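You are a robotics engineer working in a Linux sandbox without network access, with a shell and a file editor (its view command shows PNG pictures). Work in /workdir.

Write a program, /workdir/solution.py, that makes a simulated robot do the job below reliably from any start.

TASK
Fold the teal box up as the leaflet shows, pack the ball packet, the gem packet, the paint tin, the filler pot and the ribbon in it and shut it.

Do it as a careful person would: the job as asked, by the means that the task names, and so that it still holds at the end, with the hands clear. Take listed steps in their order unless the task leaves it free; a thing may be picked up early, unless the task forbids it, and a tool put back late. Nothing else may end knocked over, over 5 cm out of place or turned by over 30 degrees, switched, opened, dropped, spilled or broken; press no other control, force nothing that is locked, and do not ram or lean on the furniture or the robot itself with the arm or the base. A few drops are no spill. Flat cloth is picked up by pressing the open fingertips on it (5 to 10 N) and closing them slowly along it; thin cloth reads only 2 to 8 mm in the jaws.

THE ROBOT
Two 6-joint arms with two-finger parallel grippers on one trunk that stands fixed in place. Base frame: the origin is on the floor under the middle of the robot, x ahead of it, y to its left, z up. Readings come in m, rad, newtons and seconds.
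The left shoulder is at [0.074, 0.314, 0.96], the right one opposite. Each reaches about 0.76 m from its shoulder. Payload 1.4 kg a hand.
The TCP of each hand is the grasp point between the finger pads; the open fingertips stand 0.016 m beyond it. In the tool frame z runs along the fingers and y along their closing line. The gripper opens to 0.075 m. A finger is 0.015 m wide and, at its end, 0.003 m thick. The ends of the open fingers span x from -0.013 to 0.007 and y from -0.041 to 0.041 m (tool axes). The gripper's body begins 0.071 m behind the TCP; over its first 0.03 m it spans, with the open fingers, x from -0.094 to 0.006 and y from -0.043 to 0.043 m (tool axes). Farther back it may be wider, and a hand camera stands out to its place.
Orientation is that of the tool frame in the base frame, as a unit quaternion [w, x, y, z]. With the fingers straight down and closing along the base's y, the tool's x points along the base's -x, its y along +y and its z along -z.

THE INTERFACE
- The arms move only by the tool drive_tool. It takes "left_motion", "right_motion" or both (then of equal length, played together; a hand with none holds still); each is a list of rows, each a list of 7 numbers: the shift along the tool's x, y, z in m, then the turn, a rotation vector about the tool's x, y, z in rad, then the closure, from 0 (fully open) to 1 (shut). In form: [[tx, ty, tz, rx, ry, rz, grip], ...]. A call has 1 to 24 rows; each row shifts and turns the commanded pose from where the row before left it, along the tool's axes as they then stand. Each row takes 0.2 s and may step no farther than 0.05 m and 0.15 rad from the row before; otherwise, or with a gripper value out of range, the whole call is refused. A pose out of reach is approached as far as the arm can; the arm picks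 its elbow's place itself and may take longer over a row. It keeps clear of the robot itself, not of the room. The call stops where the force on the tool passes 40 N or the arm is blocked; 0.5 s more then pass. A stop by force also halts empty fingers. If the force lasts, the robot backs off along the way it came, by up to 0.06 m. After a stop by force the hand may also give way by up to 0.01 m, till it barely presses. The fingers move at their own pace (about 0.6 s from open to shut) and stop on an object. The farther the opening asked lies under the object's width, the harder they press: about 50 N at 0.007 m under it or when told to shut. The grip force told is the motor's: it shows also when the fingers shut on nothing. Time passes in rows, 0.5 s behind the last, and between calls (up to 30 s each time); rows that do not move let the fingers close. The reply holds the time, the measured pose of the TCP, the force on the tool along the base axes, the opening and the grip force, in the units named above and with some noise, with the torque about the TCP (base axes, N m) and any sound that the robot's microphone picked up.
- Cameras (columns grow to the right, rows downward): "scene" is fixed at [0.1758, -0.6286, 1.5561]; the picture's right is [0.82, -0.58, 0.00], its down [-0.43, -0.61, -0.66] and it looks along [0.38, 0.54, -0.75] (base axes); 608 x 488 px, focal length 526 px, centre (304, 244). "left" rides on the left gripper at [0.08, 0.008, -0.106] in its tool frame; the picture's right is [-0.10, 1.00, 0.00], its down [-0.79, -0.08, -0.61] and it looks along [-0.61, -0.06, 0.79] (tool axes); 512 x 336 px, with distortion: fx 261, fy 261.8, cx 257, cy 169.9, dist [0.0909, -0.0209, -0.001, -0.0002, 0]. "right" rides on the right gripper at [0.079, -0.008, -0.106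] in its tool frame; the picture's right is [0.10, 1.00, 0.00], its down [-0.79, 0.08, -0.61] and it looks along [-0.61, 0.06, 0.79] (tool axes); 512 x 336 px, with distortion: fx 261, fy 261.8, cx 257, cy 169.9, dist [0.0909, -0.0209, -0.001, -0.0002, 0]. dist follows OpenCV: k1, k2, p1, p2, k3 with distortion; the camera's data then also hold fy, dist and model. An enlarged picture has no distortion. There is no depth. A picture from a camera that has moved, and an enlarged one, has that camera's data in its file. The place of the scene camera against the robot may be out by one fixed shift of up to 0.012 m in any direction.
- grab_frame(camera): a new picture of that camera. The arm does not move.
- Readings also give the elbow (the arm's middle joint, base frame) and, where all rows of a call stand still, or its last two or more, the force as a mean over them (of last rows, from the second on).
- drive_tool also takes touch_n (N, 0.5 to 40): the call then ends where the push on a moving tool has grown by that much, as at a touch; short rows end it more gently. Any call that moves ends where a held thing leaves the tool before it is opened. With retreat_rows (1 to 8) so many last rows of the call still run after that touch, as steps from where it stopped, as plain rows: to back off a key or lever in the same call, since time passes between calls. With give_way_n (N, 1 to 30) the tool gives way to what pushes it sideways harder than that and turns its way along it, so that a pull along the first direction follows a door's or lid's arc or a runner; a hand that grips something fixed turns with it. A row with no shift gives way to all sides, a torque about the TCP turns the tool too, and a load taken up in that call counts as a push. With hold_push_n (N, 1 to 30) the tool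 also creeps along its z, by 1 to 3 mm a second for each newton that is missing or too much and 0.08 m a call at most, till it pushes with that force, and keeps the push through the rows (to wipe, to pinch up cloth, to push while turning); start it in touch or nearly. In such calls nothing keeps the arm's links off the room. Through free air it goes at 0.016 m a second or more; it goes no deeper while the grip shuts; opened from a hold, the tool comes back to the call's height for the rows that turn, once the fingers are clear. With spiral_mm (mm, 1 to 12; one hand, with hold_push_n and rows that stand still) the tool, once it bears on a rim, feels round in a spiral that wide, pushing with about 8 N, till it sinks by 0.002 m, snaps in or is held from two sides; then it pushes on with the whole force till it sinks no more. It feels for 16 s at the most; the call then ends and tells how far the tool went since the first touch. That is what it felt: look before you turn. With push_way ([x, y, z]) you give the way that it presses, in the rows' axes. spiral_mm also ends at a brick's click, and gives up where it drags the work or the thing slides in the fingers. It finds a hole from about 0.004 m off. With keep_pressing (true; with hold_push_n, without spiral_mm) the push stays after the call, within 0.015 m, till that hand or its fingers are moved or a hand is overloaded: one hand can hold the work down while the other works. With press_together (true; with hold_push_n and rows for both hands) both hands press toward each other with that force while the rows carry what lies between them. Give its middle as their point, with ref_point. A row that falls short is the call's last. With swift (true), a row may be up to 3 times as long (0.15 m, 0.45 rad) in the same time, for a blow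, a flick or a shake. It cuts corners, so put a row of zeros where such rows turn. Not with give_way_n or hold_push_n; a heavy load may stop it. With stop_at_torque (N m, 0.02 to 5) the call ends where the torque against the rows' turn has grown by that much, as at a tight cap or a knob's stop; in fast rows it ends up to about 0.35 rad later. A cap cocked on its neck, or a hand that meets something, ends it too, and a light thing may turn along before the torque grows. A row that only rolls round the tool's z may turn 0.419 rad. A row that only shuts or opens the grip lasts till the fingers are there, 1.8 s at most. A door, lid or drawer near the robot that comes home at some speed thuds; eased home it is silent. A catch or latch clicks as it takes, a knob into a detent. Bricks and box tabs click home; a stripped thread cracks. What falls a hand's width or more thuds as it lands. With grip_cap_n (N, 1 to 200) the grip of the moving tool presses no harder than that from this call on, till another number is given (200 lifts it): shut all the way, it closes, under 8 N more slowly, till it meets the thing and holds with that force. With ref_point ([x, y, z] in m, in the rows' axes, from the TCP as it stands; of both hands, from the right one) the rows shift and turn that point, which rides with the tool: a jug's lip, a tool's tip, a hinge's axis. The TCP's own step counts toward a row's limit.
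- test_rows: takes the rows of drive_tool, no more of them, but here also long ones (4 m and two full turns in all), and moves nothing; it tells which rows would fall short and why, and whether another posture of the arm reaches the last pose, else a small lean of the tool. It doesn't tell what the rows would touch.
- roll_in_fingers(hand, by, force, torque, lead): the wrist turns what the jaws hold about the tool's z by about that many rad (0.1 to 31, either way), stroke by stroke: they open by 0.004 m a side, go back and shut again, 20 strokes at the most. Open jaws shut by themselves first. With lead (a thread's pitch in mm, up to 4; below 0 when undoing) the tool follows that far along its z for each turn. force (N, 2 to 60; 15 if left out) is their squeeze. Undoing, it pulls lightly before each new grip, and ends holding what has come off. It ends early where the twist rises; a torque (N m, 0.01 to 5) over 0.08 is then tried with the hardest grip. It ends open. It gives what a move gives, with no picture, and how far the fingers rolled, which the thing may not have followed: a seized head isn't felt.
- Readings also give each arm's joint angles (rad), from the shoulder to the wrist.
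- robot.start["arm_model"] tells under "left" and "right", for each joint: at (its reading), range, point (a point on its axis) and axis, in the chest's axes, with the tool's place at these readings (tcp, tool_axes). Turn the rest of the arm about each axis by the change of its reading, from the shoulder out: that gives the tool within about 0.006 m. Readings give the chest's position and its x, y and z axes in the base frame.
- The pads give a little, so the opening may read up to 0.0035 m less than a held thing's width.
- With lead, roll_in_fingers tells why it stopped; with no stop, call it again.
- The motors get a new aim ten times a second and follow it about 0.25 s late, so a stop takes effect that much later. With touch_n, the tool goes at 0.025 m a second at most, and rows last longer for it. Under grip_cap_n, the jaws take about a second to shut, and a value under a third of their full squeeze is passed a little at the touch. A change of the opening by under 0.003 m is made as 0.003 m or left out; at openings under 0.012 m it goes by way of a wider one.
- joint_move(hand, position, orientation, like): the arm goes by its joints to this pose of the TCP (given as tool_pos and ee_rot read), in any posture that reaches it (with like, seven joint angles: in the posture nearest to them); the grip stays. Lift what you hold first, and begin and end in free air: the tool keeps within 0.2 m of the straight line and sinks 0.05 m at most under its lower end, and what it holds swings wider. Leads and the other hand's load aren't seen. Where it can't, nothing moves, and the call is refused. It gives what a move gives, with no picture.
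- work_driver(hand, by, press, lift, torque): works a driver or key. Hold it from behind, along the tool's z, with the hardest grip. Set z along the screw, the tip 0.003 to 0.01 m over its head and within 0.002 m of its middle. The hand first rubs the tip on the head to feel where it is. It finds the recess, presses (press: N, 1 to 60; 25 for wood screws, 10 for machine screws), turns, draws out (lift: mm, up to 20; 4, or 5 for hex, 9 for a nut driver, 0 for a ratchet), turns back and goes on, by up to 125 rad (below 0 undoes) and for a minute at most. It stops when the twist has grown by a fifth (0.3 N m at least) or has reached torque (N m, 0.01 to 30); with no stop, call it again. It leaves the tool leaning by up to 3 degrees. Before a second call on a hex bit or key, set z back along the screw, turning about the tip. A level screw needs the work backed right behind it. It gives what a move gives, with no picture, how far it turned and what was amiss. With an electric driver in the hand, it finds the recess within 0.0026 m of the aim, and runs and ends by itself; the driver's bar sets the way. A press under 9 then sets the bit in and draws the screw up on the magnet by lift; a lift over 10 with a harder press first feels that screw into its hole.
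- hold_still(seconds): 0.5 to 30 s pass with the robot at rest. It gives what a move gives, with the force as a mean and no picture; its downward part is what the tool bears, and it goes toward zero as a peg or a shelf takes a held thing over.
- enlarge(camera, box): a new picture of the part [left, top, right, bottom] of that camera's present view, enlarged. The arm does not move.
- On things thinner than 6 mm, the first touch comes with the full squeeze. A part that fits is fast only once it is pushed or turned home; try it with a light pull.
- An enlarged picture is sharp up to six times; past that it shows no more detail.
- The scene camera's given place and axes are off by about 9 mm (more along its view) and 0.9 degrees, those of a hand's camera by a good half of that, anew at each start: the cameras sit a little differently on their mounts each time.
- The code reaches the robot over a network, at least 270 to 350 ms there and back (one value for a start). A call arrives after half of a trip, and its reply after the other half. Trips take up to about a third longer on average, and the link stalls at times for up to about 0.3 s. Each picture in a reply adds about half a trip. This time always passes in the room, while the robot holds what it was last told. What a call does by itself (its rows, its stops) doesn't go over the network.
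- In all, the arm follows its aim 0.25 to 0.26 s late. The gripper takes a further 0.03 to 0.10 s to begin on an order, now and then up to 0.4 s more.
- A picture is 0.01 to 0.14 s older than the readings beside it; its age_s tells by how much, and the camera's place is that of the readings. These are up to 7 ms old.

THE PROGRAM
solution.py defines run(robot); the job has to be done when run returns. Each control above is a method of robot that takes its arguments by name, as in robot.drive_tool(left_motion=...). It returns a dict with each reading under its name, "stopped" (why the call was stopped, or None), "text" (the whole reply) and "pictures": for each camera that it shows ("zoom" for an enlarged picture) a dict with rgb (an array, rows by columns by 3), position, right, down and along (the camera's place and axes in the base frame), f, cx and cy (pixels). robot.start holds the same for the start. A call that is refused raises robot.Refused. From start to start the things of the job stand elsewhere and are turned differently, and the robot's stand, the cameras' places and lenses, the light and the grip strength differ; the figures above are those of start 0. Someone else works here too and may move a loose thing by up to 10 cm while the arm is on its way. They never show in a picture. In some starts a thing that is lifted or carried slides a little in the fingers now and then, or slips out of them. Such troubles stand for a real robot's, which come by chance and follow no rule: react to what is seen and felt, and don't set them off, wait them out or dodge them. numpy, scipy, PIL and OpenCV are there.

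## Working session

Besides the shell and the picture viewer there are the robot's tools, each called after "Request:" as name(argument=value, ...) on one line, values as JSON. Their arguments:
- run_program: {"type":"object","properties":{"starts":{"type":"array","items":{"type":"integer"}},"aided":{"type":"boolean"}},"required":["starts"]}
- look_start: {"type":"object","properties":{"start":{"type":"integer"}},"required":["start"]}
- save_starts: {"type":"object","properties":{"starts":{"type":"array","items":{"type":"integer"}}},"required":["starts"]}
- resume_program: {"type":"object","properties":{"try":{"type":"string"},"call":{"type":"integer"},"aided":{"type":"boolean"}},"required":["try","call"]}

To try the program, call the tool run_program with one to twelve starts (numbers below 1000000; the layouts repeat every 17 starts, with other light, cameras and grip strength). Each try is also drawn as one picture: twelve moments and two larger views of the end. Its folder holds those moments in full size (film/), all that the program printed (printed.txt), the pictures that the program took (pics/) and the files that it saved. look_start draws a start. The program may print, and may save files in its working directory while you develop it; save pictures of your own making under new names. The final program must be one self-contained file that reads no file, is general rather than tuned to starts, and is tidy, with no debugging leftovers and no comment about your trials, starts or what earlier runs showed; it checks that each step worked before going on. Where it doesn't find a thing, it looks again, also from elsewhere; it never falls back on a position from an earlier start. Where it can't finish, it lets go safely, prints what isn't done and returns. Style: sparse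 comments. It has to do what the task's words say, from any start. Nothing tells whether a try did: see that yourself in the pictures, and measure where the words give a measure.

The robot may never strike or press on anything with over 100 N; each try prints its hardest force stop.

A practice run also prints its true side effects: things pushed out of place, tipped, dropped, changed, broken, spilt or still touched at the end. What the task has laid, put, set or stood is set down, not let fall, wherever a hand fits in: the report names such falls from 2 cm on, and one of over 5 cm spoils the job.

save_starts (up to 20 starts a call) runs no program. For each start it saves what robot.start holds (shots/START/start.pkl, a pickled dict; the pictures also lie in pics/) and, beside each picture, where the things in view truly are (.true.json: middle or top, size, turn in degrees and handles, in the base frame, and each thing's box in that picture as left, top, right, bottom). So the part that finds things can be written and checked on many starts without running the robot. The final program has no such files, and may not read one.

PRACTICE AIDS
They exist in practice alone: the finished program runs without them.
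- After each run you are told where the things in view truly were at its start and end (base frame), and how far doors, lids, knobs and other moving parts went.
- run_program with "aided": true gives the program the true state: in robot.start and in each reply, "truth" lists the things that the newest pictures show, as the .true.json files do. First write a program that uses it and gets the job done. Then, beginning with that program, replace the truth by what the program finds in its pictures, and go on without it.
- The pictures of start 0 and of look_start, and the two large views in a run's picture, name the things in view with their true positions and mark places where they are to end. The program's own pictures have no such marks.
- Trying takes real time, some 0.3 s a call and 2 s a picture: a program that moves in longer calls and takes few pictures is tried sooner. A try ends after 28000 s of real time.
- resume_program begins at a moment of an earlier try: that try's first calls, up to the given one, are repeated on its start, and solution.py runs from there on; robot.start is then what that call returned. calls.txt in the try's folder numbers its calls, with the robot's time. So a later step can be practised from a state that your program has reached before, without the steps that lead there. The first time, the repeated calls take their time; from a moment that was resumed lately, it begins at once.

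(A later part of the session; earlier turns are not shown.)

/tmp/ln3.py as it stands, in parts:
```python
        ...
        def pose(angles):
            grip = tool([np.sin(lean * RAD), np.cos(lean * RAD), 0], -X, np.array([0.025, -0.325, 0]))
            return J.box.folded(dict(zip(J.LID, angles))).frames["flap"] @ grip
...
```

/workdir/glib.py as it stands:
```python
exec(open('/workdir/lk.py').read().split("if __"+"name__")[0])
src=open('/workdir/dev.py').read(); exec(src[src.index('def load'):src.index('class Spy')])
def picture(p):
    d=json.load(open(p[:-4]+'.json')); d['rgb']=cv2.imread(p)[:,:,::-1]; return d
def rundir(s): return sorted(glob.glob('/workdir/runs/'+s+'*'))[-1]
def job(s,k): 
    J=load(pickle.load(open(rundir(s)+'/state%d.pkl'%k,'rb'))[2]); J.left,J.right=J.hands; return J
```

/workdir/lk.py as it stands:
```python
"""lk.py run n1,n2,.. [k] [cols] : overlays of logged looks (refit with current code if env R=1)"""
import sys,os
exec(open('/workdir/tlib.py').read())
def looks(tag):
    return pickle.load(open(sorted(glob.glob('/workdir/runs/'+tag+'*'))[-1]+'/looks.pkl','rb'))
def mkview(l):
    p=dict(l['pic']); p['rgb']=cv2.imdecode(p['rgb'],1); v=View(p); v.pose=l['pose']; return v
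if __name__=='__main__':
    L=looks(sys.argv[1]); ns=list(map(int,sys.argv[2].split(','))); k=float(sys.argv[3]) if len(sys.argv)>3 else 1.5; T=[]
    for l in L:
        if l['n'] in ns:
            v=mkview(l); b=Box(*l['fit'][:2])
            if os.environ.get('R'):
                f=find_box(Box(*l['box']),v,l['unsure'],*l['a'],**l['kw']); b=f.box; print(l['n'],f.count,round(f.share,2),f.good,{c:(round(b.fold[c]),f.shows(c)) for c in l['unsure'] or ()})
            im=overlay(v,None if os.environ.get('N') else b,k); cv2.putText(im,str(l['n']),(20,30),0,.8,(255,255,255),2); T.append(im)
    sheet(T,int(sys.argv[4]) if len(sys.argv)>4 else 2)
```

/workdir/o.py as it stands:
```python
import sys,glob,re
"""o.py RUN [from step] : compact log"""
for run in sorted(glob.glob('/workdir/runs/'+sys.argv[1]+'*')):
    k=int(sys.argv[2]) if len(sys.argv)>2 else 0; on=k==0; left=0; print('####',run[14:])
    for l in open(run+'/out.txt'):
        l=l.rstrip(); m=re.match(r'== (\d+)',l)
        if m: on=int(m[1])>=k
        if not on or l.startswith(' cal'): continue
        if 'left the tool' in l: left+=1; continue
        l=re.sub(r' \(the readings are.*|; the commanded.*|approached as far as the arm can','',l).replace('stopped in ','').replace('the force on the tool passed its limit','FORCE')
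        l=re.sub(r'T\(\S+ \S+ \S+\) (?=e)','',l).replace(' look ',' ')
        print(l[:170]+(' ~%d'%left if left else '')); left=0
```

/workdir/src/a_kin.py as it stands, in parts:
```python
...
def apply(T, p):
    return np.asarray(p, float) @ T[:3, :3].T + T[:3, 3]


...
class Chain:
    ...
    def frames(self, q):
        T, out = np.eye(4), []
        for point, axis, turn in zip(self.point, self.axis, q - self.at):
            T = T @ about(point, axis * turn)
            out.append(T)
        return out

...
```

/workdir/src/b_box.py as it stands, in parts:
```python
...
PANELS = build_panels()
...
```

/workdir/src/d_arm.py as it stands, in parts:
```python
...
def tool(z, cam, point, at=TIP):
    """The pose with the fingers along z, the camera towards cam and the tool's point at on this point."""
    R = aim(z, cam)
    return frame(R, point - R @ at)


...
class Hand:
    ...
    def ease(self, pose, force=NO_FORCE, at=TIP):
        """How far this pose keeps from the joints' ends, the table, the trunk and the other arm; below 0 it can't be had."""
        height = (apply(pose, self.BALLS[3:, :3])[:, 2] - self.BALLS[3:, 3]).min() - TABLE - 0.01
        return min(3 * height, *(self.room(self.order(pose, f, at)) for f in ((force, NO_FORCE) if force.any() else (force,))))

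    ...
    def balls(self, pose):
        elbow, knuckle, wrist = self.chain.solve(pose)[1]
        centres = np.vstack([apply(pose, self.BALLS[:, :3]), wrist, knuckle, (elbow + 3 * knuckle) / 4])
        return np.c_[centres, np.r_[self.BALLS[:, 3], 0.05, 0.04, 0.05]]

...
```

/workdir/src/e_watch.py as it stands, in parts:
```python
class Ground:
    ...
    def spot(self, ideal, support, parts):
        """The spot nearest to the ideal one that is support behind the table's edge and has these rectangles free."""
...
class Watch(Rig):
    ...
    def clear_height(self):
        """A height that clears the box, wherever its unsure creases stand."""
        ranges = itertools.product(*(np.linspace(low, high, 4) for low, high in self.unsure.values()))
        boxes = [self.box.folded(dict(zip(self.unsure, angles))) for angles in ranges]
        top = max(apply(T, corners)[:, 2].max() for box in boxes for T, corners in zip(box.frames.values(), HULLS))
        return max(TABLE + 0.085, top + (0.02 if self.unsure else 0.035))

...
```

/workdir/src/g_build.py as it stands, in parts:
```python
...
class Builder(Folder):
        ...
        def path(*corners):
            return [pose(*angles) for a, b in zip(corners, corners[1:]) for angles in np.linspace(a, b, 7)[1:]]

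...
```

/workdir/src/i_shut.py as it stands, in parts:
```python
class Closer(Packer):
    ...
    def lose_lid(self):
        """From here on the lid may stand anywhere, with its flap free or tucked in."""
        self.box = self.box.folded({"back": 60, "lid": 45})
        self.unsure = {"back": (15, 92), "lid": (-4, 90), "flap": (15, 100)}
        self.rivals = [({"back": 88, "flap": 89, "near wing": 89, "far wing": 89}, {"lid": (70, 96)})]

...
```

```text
truly, at the end (base frame, m): teal box middle [0.382, -0.031, 0.741], turned -176.0 degrees; ball packet middle [0.406, -0.012, 0.753], turned 170.0 degrees; teal box inside top [0.382, -0.033, 0.743], turned -176.0 degrees; gem packet middle [0.348, -0.039, 0.752], turned 4.0 degrees; paint tin middle [0.339, 0.003, 0.753], turned -149.0 degrees; filler pot middle [0.362, -0.087, 0.753], turned -148.0 degrees; ribbon middle [0.418, -0.067, 0.752], turned -148.0 degrees; teal box right back ear middle [0.336, -0.118, 0.768], turned to 89.5 degrees (shut 90.0, open 0.0); teal box back wall middle [0.388, -0.118, 0.768], turned to 87.7 degrees (shut 90.0, open 0.0); teal box left back ear middle [0.44, -0.11, 0.768], turned to 89.5 degrees (shut 90.0, open 0.0)
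truly, parts that move: teal box right side turns from 90 (shut) to 0 (open) degrees: -0 at the start, -0 to 116.5 on the way, 89.5 at the end; teal box right front ear turns from 90 (shut) to 0 (open) degrees: -0 at the start, -2.7 to 129.7 on the way, 89.6 at the end; teal box right back ear turns from 90 (shut) to 0 (open) degrees: 0 at the start, -2.3 to 148.3 on the way, 89.5 at the end; teal box front wall turns from 90 (shut) to 0 (open) degrees: -0 at the start, -5.2 to 90.5 on the way, 89.5 at the end; teal box wall top turns from 90 (shut) to 0 (open) degrees: -0 at the start, -0.1 to 96.3 on the way, 80.8 at the end; teal box inner wall turns from 90 (shut) to 0 (open) degrees: -0 at the start, -0 to 101.9 on the way, 98.3 at the end; teal box back wall turns from 90 (shut) to 0 (open) degrees: -0 at the start, -0.4 to 87.7 on the way, 87.7 at the end; teal box right lid wing turns from 90 (shut) to 0 (open) degrees: 0 at the start, 0 to 153.2 on the way, 89.5 at the end

start 112: the program ran to its end; ended at 1775 s after 835 calls; force stops 1, the hardest at 40 N; side effects: none; picture: runs/086_start112/film.png
truly, at the start (base frame, m): teal box middle [0.379, -0.173, 0.741], turned -162.0 degrees; ball packet middle [0.435, 0.218, 0.758], turned 98.0 degrees; teal box inside top [0.379, -0.175, 0.743], turned -162.0 degrees; gem packet middle [0.508, 0.269, 0.757], turned 98.0 degrees; paint tin middle [0.602, 0.202, 0.758], turned 98.0 degrees; filler pot middle [0.59, 0.281, 0.758], turned 98.0 degrees; ribbon middle [0.52, 0.19, 0.757], turned 98.0 degrees; teal box right front ear middle [0.241, -0.1, 0.741], turned to -0.0 degrees (shut 90.0, open 0.0); teal box front wall middle [0.343, -0.066, 0.741], turned to -0.0 degrees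 (shut 90.0, open 0.0); teal box wall top middle [0.334, -0.037, 0.741], turned to -0.0 degrees (shut 90.0, open 0.0); teal box inner wall middle [0.324, -0.009, 0.741], turned to -0.0 degrees (shut 90.0, open 0.0); teal box right side middle [0.276, -0.207, 0.741], turned to -0.0 degrees (shut 90.0, open 0.0); supplies board middle [0.502, 0.228, 0.758], turned 98.0 degrees; teal box left front ear middle [0.446, -0.032, 0.741], turned to -0.0 degrees (shut 90.0, open 0.0); teal box left side middle [0.481, -0.139, 0.741], turned to -0.0 degrees (shut 90.0, open 0.0); teal box right back ear middle [0.311, -0.314, 0.741], turned to 0.0 degrees (shut 90.0, open 0.0)
truly, at the end (base frame, m): teal box middle [0.402, -0.035, 0.741], turned 180.0 degrees; ball packet middle [0.44, -0.01, 0.753], turned 179.0 degrees; teal box inside top [0.402, -0.037, 0.743], turned 180.0 degrees; gem packet middle [0.364, -0.039, 0.752], turned 179.0 degrees; paint tin middle [0.372, 0.004, 0.753], turned 24.0 degrees; filler pot middle [0.379, -0.091, 0.753], turned 9.0 degrees; ribbon middle [0.428, -0.058, 0.752], turned -6.0 degrees; supplies board middle [0.502, 0.228, 0.758], turned 98.0 degrees; teal box right back ear middle [0.35, -0.119, 0.768], turned to 89.5 degrees (shut 90.0, open 0.0); teal box back wall middle [0.402, -0.123, 0.768], turned to 88.1 degrees (shut 90.0, open 0.0); teal box left back ear middle [0.454, -0.119, 0.768], turned to 89.5 degrees (shut 90.0, open 0.0)
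truly, parts that move: teal box right front ear turns from 90 (shut) to 0 (open) degrees: -0 at the start, -1.2 to 130.9 on the way, 89.6 at the end; teal box front wall turns from 90 (shut) to 0 (open) degrees: -0 at the start, -3.3 to 90.5 on the way, 89.5 at the end; teal box wall top turns from 90 (shut) to 0 (open) degrees: -0 at the start, -0.1 to 102 on the way, 82.1 at the end; teal box inner wall turns from 90 (shut) to 0 (open) degrees: -0 at the start, -0 to 99.3 on the way, 97.1 at the end; teal box right side turns from 90 (shut) to 0 (open) degrees: -0 at the start, -0 to 129.7 on the way, 90.3 at the end; teal box left front ear turns from 90 (shut) to 0 (open) degrees: -0 at the start, -9 to 130.3 on the way, 89.6 at the end; teal box left side turns from 90 (shut) to 0 (open) degrees: -0 at the start, -0 to 140.5 on the way, 88.8 at the end; teal box right back ear turns from 90 (shut) to 0 (open) degrees: 0 at the start, 0 to 147.4 on the way, 89.5 at the end

start 114: the program ran to its end; ended at 1763 s after 849 calls; force stops 2, the hardest at 40 N; side effects: none; picture: runs/086_start114/film.png
truly, at the start (base frame, m): teal box middle [0.503, -0.131, 0.741], turned 169.0 degrees; ball packet middle [0.491, 0.269, 0.758], turned 65.0 degrees; teal box inside top [0.503, -0.133, 0.743], turned 169.0 degrees; gem packet middle [0.58, 0.272, 0.757], turned 65.0 degrees; paint tin middle [0.623, 0.164, 0.758], turned 65.0 degrees; filler pot middle [0.656, 0.237, 0.758], turned 65.0 degrees; ribbon middle [0.547, 0.199, 0.757], turned 65.0 degrees; teal box right side middle [0.397, -0.112, 0.741], turned to -0.0 degrees (shut 90.0, open 0.0); teal box right front ear middle [0.417, -0.001, 0.741], turned to -0.0 degrees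 (shut 90.0, open 0.0); supplies board middle [0.553, 0.24, 0.758], turned 65.0 degrees; teal box right back ear middle [0.376, -0.222, 0.741], turned to 0.0 degrees (shut 90.0, open 0.0); teal box front wall middle [0.524, -0.02, 0.741], turned to -0.0 degrees (shut 90.0, open 0.0); teal box wall top middle [0.529, 0.009, 0.741], turned to -0.0 degrees (shut 90.0, open 0.0); teal box inner wall middle [0.535, 0.038, 0.741], turned to -0.0 degrees (shut 90.0, open 0.0); teal box back wall middle [0.482, -0.243, 0.741], turned to -0.0 degrees (shut 90.0, open 0.0); teal box right lid wing middle [0.366, -0.334, 0.741], turned to 0.0 degrees (shut 90.0, open 0.0)
truly, at the end (base frame, m): teal box middle [0.425, -0.035, 0.741], turned -177.0 degrees; ball packet middle [0.459, -0.005, 0.753], turned 3.0 degrees; teal box inside top [0.425, -0.037, 0.743], turned -177.0 degrees; gem packet middle [0.381, -0.041, 0.752], turned 2.0 degrees; paint tin middle [0.393, 0.007, 0.753], turned -6.0 degrees; filler pot middle [0.406, -0.094, 0.753], turned -21.0 degrees; ribbon middle [0.443, -0.055, 0.752], turned -21.0 degrees; supplies board middle [0.553, 0.24, 0.758], turned 65.0 degrees; teal box right back ear middle [0.377, -0.121, 0.768], turned to 89.5 degrees (shut 90.0, open 0.0); teal box back wall middle [0.43, -0.123, 0.768], turned to 87.7 degrees (shut 90.0, open 0.0)
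truly, parts that move: teal box right side turns from 90 (shut) to 0 (open) degrees: -0 at the start, -0 to 140.1 on the way, 89.8 at the end; teal box right front ear turns from 90 (shut) to 0 (open) degrees: -0 at the start, -11.4 to 130.8 on the way, 89.6 at the end; teal box right back ear turns from 90 (shut) to 0 (open) degrees: 0 at the start, -11.4 to 149.2 on the way, 89.5 at the end; teal box front wall turns from 90 (shut) to 0 (open) degrees: -0 at the start, -3.3 to 90.5 on the way, 89.5 at the end; teal box wall top turns from 90 (shut) to 0 (open) degrees: -0 at the start, -0.1 to 99.2 on the way, 82.5 at the end; teal box inner wall turns from 90 (shut) to 0 (open) degrees: -0 at the start, -0 to 105 on the way, 96.7 at the end; teal box back wall turns from 90 (shut) to 0 (open) degrees: -0 at the start, -0.6 to 88.9 on the way, 87.7 at the end; teal box right lid wing turns from 90 (shut) to 0 (open) degrees: 0 at the start, 0 to 154 on the way, 90 at the end

start 115: the program ran to its end; ended at 1677 s after 798 calls; force stops 0; side effects: none; picture: runs/086_start115/film.png
truly, at the start (base frame, m): teal box middle [0.465, -0.131, 0.741], turned 157.0 degrees; ball packet middle [0.428, 0.271, 0.758], turned 76.0 degrees; teal box inside top [0.464, -0.132, 0.743], turned 157.0 degrees; gem packet middle [0.515, 0.29, 0.757], turned 76.0 degrees; paint tin middle [0.576, 0.192, 0.758], turned 76.0 degrees; filler pot middle [0.596, 0.269, 0.758], turned 76.0 degrees; ribbon middle [0.496, 0.212, 0.757], turned 76.0 degrees; teal box right side middle [0.365, -0.088, 0.741], turned to -0.0 degrees (shut 90.0, open 0.0); teal box right back ear middle [0.321, -0.192, 0.741], turned to 0.0 degrees (shut 90.0, open 0.0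); teal box right front ear middle [0.41, 0.015, 0.741], turned to -0.0 degrees (shut 90.0, open 0.0); teal box back wall middle [0.421, -0.235, 0.741], turned to -0.0 degrees (shut 90.0, open 0.0); teal box front wall middle [0.509, -0.027, 0.741], turned to -0.0 degrees (shut 90.0, open 0.0); teal box right lid wing middle [0.287, -0.299, 0.741], turned to 0.0 degrees (shut 90.0, open 0.0); teal box wall top middle [0.521, 0.001, 0.741], turned to -0.0 degrees (shut 90.0, open 0.0); teal box inner wall middle [0.532, 0.028, 0.741], turned to -0.0 degrees (shut 90.0, open 0.0); teal box lid middle [0.378, -0.334, 0.741], turned to 0.0 degrees (shut 90.0, open 0.0)
truly, at the end (base frame, m): teal box middle [0.402, -0.037, 0.741], turned -178.0 degrees; ball packet middle [0.434, -0.007, 0.753], turned 2.0 degrees; teal box inside top [0.402, -0.038, 0.743], turned -178.0 degrees; gem packet middle [0.359, -0.041, 0.752], turned 2.0 degrees; paint tin middle [0.366, 0.001, 0.753], turned 2.0 degrees; filler pot middle [0.38, -0.092, 0.753], turned -11.0 degrees; ribbon middle [0.433, -0.06, 0.752], turned 18.0 degrees; supplies board middle [0.494, 0.254, 0.758], turned 76.0 degrees; teal box right back ear middle [0.353, -0.122, 0.768], turned to 89.5 degrees (shut 90.0, open 0.0); teal box back wall middle [0.405, -0.124, 0.768], turned to 87.7 degrees (shut 90.0, open 0.0)
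truly, parts that move: teal box right side turns from 90 (shut) to 0 (open) degrees: -0 at the start, -0 to 120.4 on the way, 89.6 at the end; teal box right back ear turns from 90 (shut) to 0 (open) degrees: 0 at the start, -1.3 to 148.5 on the way, 89.5 at the end; teal box right front ear turns from 90 (shut) to 0 (open) degrees: -0 at the start, -1.1 to 130 on the way, 89.6 at the end; teal box back wall turns from 90 (shut) to 0 (open) degrees: -0 at the start, -1.3 to 88.6 on the way, 87.7 at the end; teal box front wall turns from 90 (shut) to 0 (open) degrees: -0 at the start, -5.1 to 90.5 on the way, 89.5 at the end; teal box right lid wing turns from 90 (shut) to 0 (open) degrees: 0 at the start, 0 to 156.5 on the way, 91.3 at the end; teal box wall top turns from 90 (shut) to 0 (open) degrees: -0 at the start, -0.1 to 96.4 on the way, 81 at the end; teal box inner wall turns from 90 (shut) to 0 (open) degrees: -0 at the start, -0 to 105.2 on the way, 98.1 at the end

start 116: the program ran to its end; ended at 1847 s after 902 calls; force stops 0; side effects: none; picture: runs/086_start116/film.png
truly, at the start (base frame, m): teal box middle [0.4, -0.221, 0.741], turned 176.0 degrees; ball packet middle [0.499, 0.128, 0.758], turned -136.0 degrees; teal box inside top [0.4, -0.223, 0.743], turned 176.0 degrees; gem packet middle [0.415, 0.158, 0.757], turned -136.0 degrees; paint tin middle [0.415, 0.273, 0.758], turned -136.0 degrees; filler pot middle [0.358, 0.218, 0.758], turned -136.0 degrees; ribbon middle [0.473, 0.213, 0.757], turned -136.0 degrees; teal box right front ear middle [0.299, -0.102, 0.741], turned to -0.0 degrees (shut 90.0, open 0.0); teal box front wall middle [0.407, -0.108, 0.741], turned to -0.0 degrees (shut 90.0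, open 0.0); teal box wall top middle [0.409, -0.078, 0.741], turned to -0.0 degrees (shut 90.0, open 0.0); teal box inner wall middle [0.411, -0.049, 0.741], turned to -0.0 degrees (shut 90.0, open 0.0); supplies board middle [0.452, 0.177, 0.758], turned -136.0 degrees; teal box right side middle [0.292, -0.214, 0.741], turned to -0.0 degrees (shut 90.0, open 0.0); teal box left front ear middle [0.515, -0.115, 0.741], turned to -0.0 degrees (shut 90.0, open 0.0); teal box right back ear middle [0.285, -0.327, 0.741], turned to 0.0 degrees (shut 90.0, open 0.0); teal box left side middle [0.508, -0.228, 0.741], turned to -0.0 degrees (shut 90.0, open 0.0)
truly, at the end (base frame, m): teal box middle [0.389, -0.132, 0.741], turned -178.0 degrees; ball packet middle [0.424, -0.104, 0.753], turned -177.0 degrees; teal box inside top [0.389, -0.133, 0.743], turned -178.0 degrees; gem packet middle [0.345, -0.137, 0.752], turned -178.0 degrees; paint tin middle [0.357, -0.088, 0.753], turned 136.0 degrees; filler pot middle [0.367, -0.184, 0.753], turned 153.0 degrees; ribbon middle [0.413, -0.157, 0.752], turned 121.0 degrees; teal box right back ear middle [0.34, -0.217, 0.768], turned to 89.5 degrees (shut 90.0, open 0.0); teal box back wall middle [0.392, -0.219, 0.768], turned to 87.7 degrees (shut 90.0, open 0.0); teal box left back ear middle [0.444, -0.213, 0.768], turned to 89.5 degrees (shut 90.0, open 0.0); teal box right lid wing middle [0.312, -0.139, 0.771], turned to 90.6 degrees (shut 90.0, open 0.0); teal box lid middle [0.389, -0.139, 0.792], turned to 94.1 degrees (shut 90.0, open 0.0); teal box right side middle [0.307, -0.135, 0.768], turned to 89.6 degrees (shut 90.0, open 0.0); supplies board middle [0.452, 0.177, 0.758], turned -136.0 degrees;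 teal box left lid wing middle [0.466, -0.133, 0.771], turned to 89.4 degrees (shut 90.0, open 0.0)
truly, parts that move: teal box right front ear turns from 90 (shut) to 0 (open) degrees: -0 at the start, -1.1 to 130.4 on the way, 89.6 at the end; teal box front wall turns from 90 (shut) to 0 (open) degrees: -0 at the start, -3.4 to 90.5 on the way, 89.5 at the end; teal box wall top turns from 90 (shut) to 0 (open) degrees: -0 at the start, -0.1 to 99.4 on the way, 81.6 at the end; teal box inner wall turns from 90 (shut) to 0 (open) degrees: -0 at the start, -1.5 to 109.4 on the way, 97.6 at the end; teal box right side turns from 90 (shut) to 0 (open) degrees: -0 at the start, -0 to 129.5 on the way, 89.6 at the end; teal box left front ear turns from 90 (shut) to 0 (open) degrees: -0 at the start, -16.8 to 131.5 on the way, 89.6 at the end; teal box right back ear turns from 90 (shut) to 0 (open) degrees: 0 at the start, -0.6 to 148.5 on the way, 89.5 at the end; teal box left side turns from 90 (shut) to 0 (open) degrees: -0 at the start, -0 to 142.3 on the way, 89.6 at the end

start 117: the program ran to its end; ended at 1902 s after 882 calls; force stops 0; side effects: none; picture: runs/086_start117/film.png
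truly, at the start (base frame, m): teal box middle [0.363, -0.133, 0.741], turned -164.0 degrees; ball packet middle [0.441, 0.253, 0.758], turned 125.0 degrees; teal box inside top [0.364, -0.134, 0.743], turned -164.0 degrees; gem packet middle [0.483, 0.331, 0.757], turned 125.0 degrees; paint tin middle [0.597, 0.313, 0.758], turned 125.0 degrees; filler pot middle [0.551, 0.379, 0.758], turned 125.0 degrees; ribbon middle [0.529, 0.266, 0.757], turned 125.0 degrees; teal box wall top middle [0.324, 0.005, 0.741], turned to -0.0 degrees (shut 90.0, open 0.0); teal box front wall middle [0.332, -0.024, 0.741], turned to -0.0 degrees (shut 90.0, open 0.0); teal box inner wall middle [0.316, 0.033, 0.741], turned to -0.0 degrees (shut 90.0, open 0.0); teal box right front ear middle [0.228, -0.054, 0.741], turned to -0.0 degrees (shut 90.0, open 0.0); teal box right side middle [0.259, -0.163, 0.741], turned to -0.0 degrees (shut 90.0, open 0.0); teal box left front ear middle [0.436, 0.005, 0.741], turned to -0.0 degrees (shut 90.0, open 0.0); teal box left side middle [0.467, -0.103, 0.741], turned to -0.0 degrees (shut 90.0, open 0.0); teal box back wall middle [0.394, -0.242, 0.741], turned to -0.0 degrees (shut 90.0, open 0.0); teal box right back ear middle [0.29, -0.271, 0.741], turned to 0.0 degrees (shut 90.0, open 0.0)
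truly, at the end (base frame, m): teal box middle [0.402, -0.046, 0.741], turned 178.0 degrees; ball packet middle [0.441, -0.019, 0.753], turned 178.0 degrees; teal box inside top [0.402, -0.047, 0.743], turned 178.0 degrees; gem packet middle [0.365, -0.049, 0.752], turned 177.0 degrees; paint tin middle [0.374, -0.006, 0.753], turned 33.0 degrees; filler pot middle [0.378, -0.097, 0.753], turned 19.0 degrees; ribbon middle [0.426, -0.075, 0.752], turned 3.0 degrees; supplies board middle [0.496, 0.292, 0.758], turned 125.0 degrees; teal box right back ear middle [0.347, -0.127, 0.768], turned to 89.5 degrees (shut 90.0, open 0.0); teal box back wall middle [0.399, -0.133, 0.768], turned to 87.7 degrees (shut 90.0, open 0.0); teal box left back ear middle [0.452, -0.131, 0.768], turned to 89.5 degrees (shut 90.0, open 0.0)
truly, parts that move: teal box wall top turns from 90 (shut) to 0 (open) degrees: -0 at the start, -0.1 to 90.3 on the way, 79.2 at the end; teal box front wall turns from 90 (shut) to 0 (open) degrees: -0 at the start, -4.3 to 90.6 on the way, 89.6 at the end; teal box inner wall turns from 90 (shut) to 0 (open) degrees: -0 at the start, -0 to 106 on the way, 99.9 at the end; teal box right front ear turns from 90 (shut) to 0 (open) degrees: -0 at the start, -0.5 to 131.4 on the way, 89.6 at the end; teal box right side turns from 90 (shut) to 0 (open) degrees: -0 at the start, -0 to 130.3 on the way, 90.1 at the end; teal box left front ear turns from 90 (shut) to 0 (open) degrees: -0 at the start, -2.4 to 130 on the way, 89.6 at the end; teal box left side turns from 90 (shut) to 0 (open) degrees: -0 at the start, -0 to 128.5 on the way, 89.7 at the end; teal box back wall turns from 90 (shut) to 0 (open) degrees: -0 at the start, -1.7 to 88 on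 the way, 87.7 at the end
```

```bash
cd /workdir; for r in runs/086_*; do echo "## ${r#runs/086_}: $(grep -c 'tuck (' $r/out.txt) tucks; $(tail -1 $r/out.txt | cut -c1-150)"; grep -E "Trouble|broken off|GAVE|Traceback|can't|  ! .*(stopped|thud|reach)" $r/out.txt | cut -c1-150; done
```

```text
## start102: 8 tucks; == end #811 t=1755 T(0.419 -0.022 2) back 88 nbe 90
  ! #338 stopped in row 2 (left hand): the held thing left the tool
  ! #347 left hand out of reach, approached as far as the arm can: row 1 (row 1: the arm can't take that pose from this posture; short by 0.0 m and 0.
A pinch is broken off: the card isn't in the fingers
  ! #555 stopped in row 4 (right hand): the held thing left the tool
## start103: 8 tucks; == end #840 t=1853 T(0.373 -0.156 1) back 88 lid 94 near 90 nbe 90 nw 90 far 90 fbe 90 fw 90
  ! #330 stopped in row 2 (left hand): the held thing left the tool
  ! #332 stopped in row 2 (left hand): the held thing left the tool
  ! #334 heard: click, click | stopped in row 2 (left hand): the held thing left the tool
Trouble with shutting the lid: the box can't be made out
Trouble with shutting the lid: the box can't be made out
Trouble with shutting the lid: the box can't be made out
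Trouble with shutting the lid: the box can't be made out
Trouble with shutting the lid: the box can't be made out
GAVE UP
## start105: 8 tucks; == end #840 t=1736 T(0.368 -0.197 -1) top 82 back 88 lid 92 near 89 nbe 89 nw 90 far 89 fbe 89 fw 90
## start107: 8 tucks; == end #864 t=1832 T(0.374 -0.050 2) back 88 nbe 90 fbe 90
A pinch is broken off: the card isn't in the fingers
## start109: 8 tucks; == end #835 t=1803 T(0.379 -0.027 1) back 88 nbe 90 fbe 89
A pinch is broken off: the card isn't in the fingers
  ! #339 stopped in row 2 (left hand): the held thing left the tool
  ! #341 heard: click, click | stopped in row 2 (left hand): the held thing left the tool
A pinch is broken off: the card isn't in the fingers
## start110: 8 tucks; == end #898 t=1890 T(0.393 -0.067 -1) back 88 nbe 90 fbe 90
  ! #101 stopped in row 11 (right hand): the held thing left the tool
  ! #343 stopped in row 2 (left hand): the held thing left the tool
A pinch is broken off: the card isn't in the fingers
A pinch is broken off: the card isn't in the fingers
A pinch is broken off: the card isn't in the fingers
## start111: 8 tucks; == end #959 t=1973 T(0.382 -0.031 4) back 88 nbe 90 fbe 90
  ! #99 stopped in row 11 (right hand): the held thing left the tool
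A pinch is broken off: the card isn't in the fingers
Trouble with the side walls: the box has been moved
  ! #374 stopped in row 2 (left hand): the held thing left the tool
  ! #376 stopped in row 2 (left hand): the held thing left the tool
  ! #379 stopped in row 2 (left hand): the held thing left the tool
Trouble with the gem packet: something is in the way
## start112: 8 tucks; == end #835 t=1775 T(0.402 -0.035 0) back 88 nbe 90 fbe 90
  ! #48 stopped in row 11 (right hand): the held thing left the tool
  ! #133 stopped in row 1 (right hand): the force on the tool passed its limit at 40 N (the readings are from after the stop)
A pinch is broken off: stopped in row 1 (right hand): the force on the tool passed its limit at 40 N (the readings are from after the stop); the comma
Trouble with the side walls: the box has been moved
  ! #373 stopped in row 2 (left hand): the held thing left the tool
## start114: 8 tucks; == end #849 t=1762 T(0.425 -0.035 3) back 88 nbe 90
  ! #67 stopped in row 3 (right hand): the force on the tool passed its limit at 40 N (the readings are from after the stop)
A pinch is broken off: stopped in row 3 (right hand): the force on the tool passed its limit at 40 N (the readings are from after the stop); the comma
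  ! #137 stopped in row 2 (right hand): the force on the tool passed its limit at 40 N (the readings are from after the stop)
A pinch is broken off: stopped in row 2 (right hand): the force on the tool passed its limit at 40 N (the readings are from after the stop); the comma
  ! #188 stopped in row 1 (right hand): the held thing left the tool
Trouble with the side walls: the box has been moved
  ! #399 stopped in row 2 (left hand): the held thing left the tool
  ! #401 stopped in row 2 (left hand): the held thing left the tool
  ! #404 stopped in row 2 (left hand): the held thing left the tool
## start115: 8 tucks; == end #798 t=1677 T(0.402 -0.037 2) back 88 nbe 90
  ! #332 stopped in row 2 (left hand): the held thing left the tool
  ! #336 stopped in row 2 (left hand): the held thing left the tool
## start116: 8 tucks; == end #902 t=1847 T(0.389 -0.132 2) back 88 lid 94 near 90 nbe 90 nw 91 fbe 90 fw 89
A pinch is broken off: the card isn't in the fingers
  ! #332 stopped in row 2 (left hand): the held thing left the tool
  ! #334 stopped in row 2 (left hand): the held thing left the tool
  ! #337 stopped in row 2 (left hand): the held thing left the tool
A pinch is broken off: the card isn't in the fingers
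  ! #562 stopped in row 2 (right hand): the held thing left the tool
## start117: 8 tucks; == end #882 t=1902 T(0.402 -0.046 -2) back 88 nbe 90 fbe 90
  ! #48 stopped in row 11 (right hand): the held thing left the tool
A pinch is broken off: the card isn't in the fingers
  ! #393 stopped in row 2 (left hand): the held thing left the tool
```

```bash
cd /workdir && for r in runs/086_*; do echo "${r#runs/086_}: $(grep ' lag ' $r/out.txt | tail -1 | cut -c1-120)"; done; python3 o.py 086_start103 10 | cut -c1-150 | sed -n '20,42p'; python3 o.py 086_start116 10 | cut -c1-150 | tail -12
```

```text
start102:   #800 lag 0.0007 T(0.419 -0.022 2) top 80 inner 99 lid 93 flap 86 nw 92 fw 90
start103:   #812 lag -0.0 T(0.373 -0.156 1) top 82 inner 97 lid 94 flap 85 nw 90
start105:   #829 lag 0.0046 T(0.368 -0.197 -1) top 82 inner 97 lid 91 flap 89 nw 90
start107:   #854 lag 0.0002 T(0.374 -0.050 2) top 81 inner 98 lid 93 flap 87 nw 92
start109:   #824 lag 0.0045 T(0.379 -0.027 1) top 82 inner 98 lid 92 flap 88 nw 90 fw 92
start110:   #888 lag 0.0011 T(0.393 -0.067 -1) top 80 inner 99 lid 93 flap 87 nw 93 fw 91
start111:   #946 lag -0.0006 T(0.382 -0.031 4) top 81 inner 98 lid 93 flap 87 nw 90 fw 91
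start112:   #824 lag 0.001 T(0.402 -0.035 0) top 82 inner 97 lid 92 flap 88 nw 91 fw 89
start114:   #838 lag -0.0004 T(0.425 -0.035 3) top 82 inner 97 lid 94 flap 86 nw 90 fw 90
start115:   #787 lag 0.0007 T(0.402 -0.037 2) top 81 inner 98 lid 94 flap 86 nw 91 fw 90
start116:   #891 lag 0.0011 T(0.389 -0.132 2) top 82 inner 98 lid 94 flap 86 nw 91
start117:   #871 lag 0.0005 T(0.402 -0.046 -2) top 79 inner 100 lid 94 flap 86 nw 91
  #810 lag 0.0005 T(0.373 -0.156 1) top 82 inner 97 lid 92 flap 87 nw 90
  #812 lag -0.0 T(0.373 -0.156 1) top 82 inner 97 lid 94 flap 85 nw 90
 #819 s n231 0.99 UNSHOWN e(12 7 -0.6 z-3.5) back 88/? lid 92/94 flap 56/85
 #820 s n243 1.00 UNSHOWN e(12 6 -0.6 z-2.9) back 88/? lid 92/94 flap 75/85
Trouble with shutting the lid: the box can't be made out
 #825 s n100 0.96 BAD e(11 3 -0.6 z0.2) back 91/88 lid 89/94 flap 51/? nbe 86/90
 #826 s n101 0.97 BAD e(11 2 -0.6 z1.0) back 92/88 lid 88/94 flap 33/? nbe 86/90
Trouble with shutting the lid: the box can't be made out
 #829 s n99 0.97 BAD e(10 1 -0.7 z2.4) back 91/88 lid 90/94 flap 82/? nbe 86/90
 #830 s n101 0.98 BAD e(11 3 -0.6 z0.6) back 93/88 lid 89/94 flap 33/? nbe 86/90
Trouble with shutting the lid: the box can't be made out
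 #833 s n100 0.97 BAD e(11 2 -0.6 z1.0) back 92/88 lid 88/94 flap 34/? nbe 86/90
 #834 s n100 0.96 BAD e(11 3 -0.7 z0.6) back 92/88 lid 88/94 flap 33/? nbe 86/90
Trouble with shutting the lid: the box can't be made out
 #837 s n100 0.98 BAD e(11 2 -0.6 z1.4) back 93/88 lid 88/94 flap 91/? nbe 86/90
 #838 s n101 0.98 BAD e(10 1 -0.7 z2.7) back 93/88 lid 89/94 flap 33/? nbe 86/90
Trouble with shutting the lid: the box can't be made out
GAVE UP
== end #840 t=1853 T(0.373 -0.156 1) back 88 lid 94 near 90 nbe 90 nw 90 far 90 fbe 90 fw 90
  #874 tuck (74, -10, 117, 24) T(0.389 -0.131 2) top 81 inner 98 lid 75 flap 110 nw 91 fw 90
  #877 tuck (78, -10, 117, 24) T(0.389 -0.132 2) top 81 inner 98 lid 79 flap 113 nw 91 fw 90
  #880 tuck (82, -10, 116, 20) T(0.389 -0.132 2) top 81 inner 98 lid 80 flap 113 nw 91 fw 90
  #880 lag 0.0016 T(0.389 -0.132 2) top 81 inner 98 lid 80 flap 113 nw 91 fw 90
  #882 tuck (84, -10, 113, 18) T(0.389 -0.132 2) top 81 inner 98 lid 82 flap 112 nw 91 fw 89
  #885 lag -0.0037 T(0.389 -0.132 2) top 82 inner 98 lid 89 flap 90 nw 91
  #887 lag -0.0027 T(0.389 -0.132 2) top 82 inner 98 lid 90 flap 89 nw 91
  #889 lag 0.0014 T(0.389 -0.132 2) top 82 inner 98 lid 92 flap 88 nw 91
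  #891 lag 0.0011 T(0.389 -0.132 2) top 82 inner 98 lid 94 flap 86 nw 91
 #900 r n119 0.98 UNSHOWN e(-3 1 0.4 z0.1) back 89/88 lid 91/94 flap 97/86 nbe 86/90
 #900 r n126 0.98 e(-2 1 0.4 z-0.3) lid 91/94 flap 89/86 nbe 86/90
== end #902 t=1847 T(0.389 -0.132 2) back 88 lid 94 near 90 nbe 90 nw 91 fbe 90 fw 89
```

```bash
cd /workdir && cat > /tmp/sr.py <<'EOF'
exec(open('/workdir/glib.py').read())
for r in sorted(glob.glob('runs/086_*')):
    tag=os.path.basename(r); J=job(tag,10); h=J.right; h.others=J.left.balls(tool(-Z,-X,np.array([.29,.48,.96]))); J.lose_lid(); out=''
    crease = next(reversed(J.unsure), "base")
    middle = apply(J.box.frames[crease], np.r_[PANELS[crease][3].mean(0), 0])
    middle = np.r_[(2 * middle[:2] + J.box.pose[:2, 3]) / 3, J.clear_height() + 0.04]
    for lean, distance in ((0.15, 0.07), (0.4, 0.14),(0.4,0.05),(0.65,0.1),(0.65,0.18)):
        poses = [tool(-Z - lean * side, side, middle + distance * side) for side in map(heading, np.arange(8) * np.pi / 4)]
        out+=' | '+''.join(str(i) if h.ease(T) > 0.03 and T[0, 3] < J.box.spot[0] + 0.08 else '.' for i,T in enumerate(poses))
    print(tag[9:],middle.round(3).tolist(),out)
EOF
python3 /tmp/sr.py
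```

```text
102 [0.417, -0.057, 1.059]  | ........ | ....45.. | .....5.. | ....45.. | ....45..
103 [0.341, -0.125, 1.06]  | ........ | ........ | ....45.. | ....45.. | ........
105 [0.34, -0.155, 1.06]  | ........ | ........ | ....45.. | ....45.. | ........
107 [0.391, -0.082, 1.06]  | ........ | .....5.. | .....5.. | ....45.. | .....5..
109 [0.383, -0.064, 1.06]  | ........ | ....45.. | ....45.. | ....45.. | ....45..
110 [0.387, -0.095, 1.059]  | ........ | ....45.. | ....45.. | ....45.. | ....45..
111 [0.386, -0.061, 1.058]  | ........ | ....45.. | ....45.. | ....45.. | ....45..
112 [0.391, -0.062, 1.058]  | ........ | ....45.. | ....45.. | ....45.. | ....45..
114 [0.426, -0.062, 1.059]  | ........ | ....45.. | .....5.. | ....45.. | ....45..
115 [0.393, -0.062, 1.059]  | ........ | ....45.. | ....45.. | ....45.. | ....45..
116 [0.351, -0.07, 1.06]  | ........ | .....5.. | ....45.. | ....45.. | .....5..
117 [0.389, -0.068, 1.06]  | ........ | ....45.. | ....45.. | ....45.. | ....45..
```

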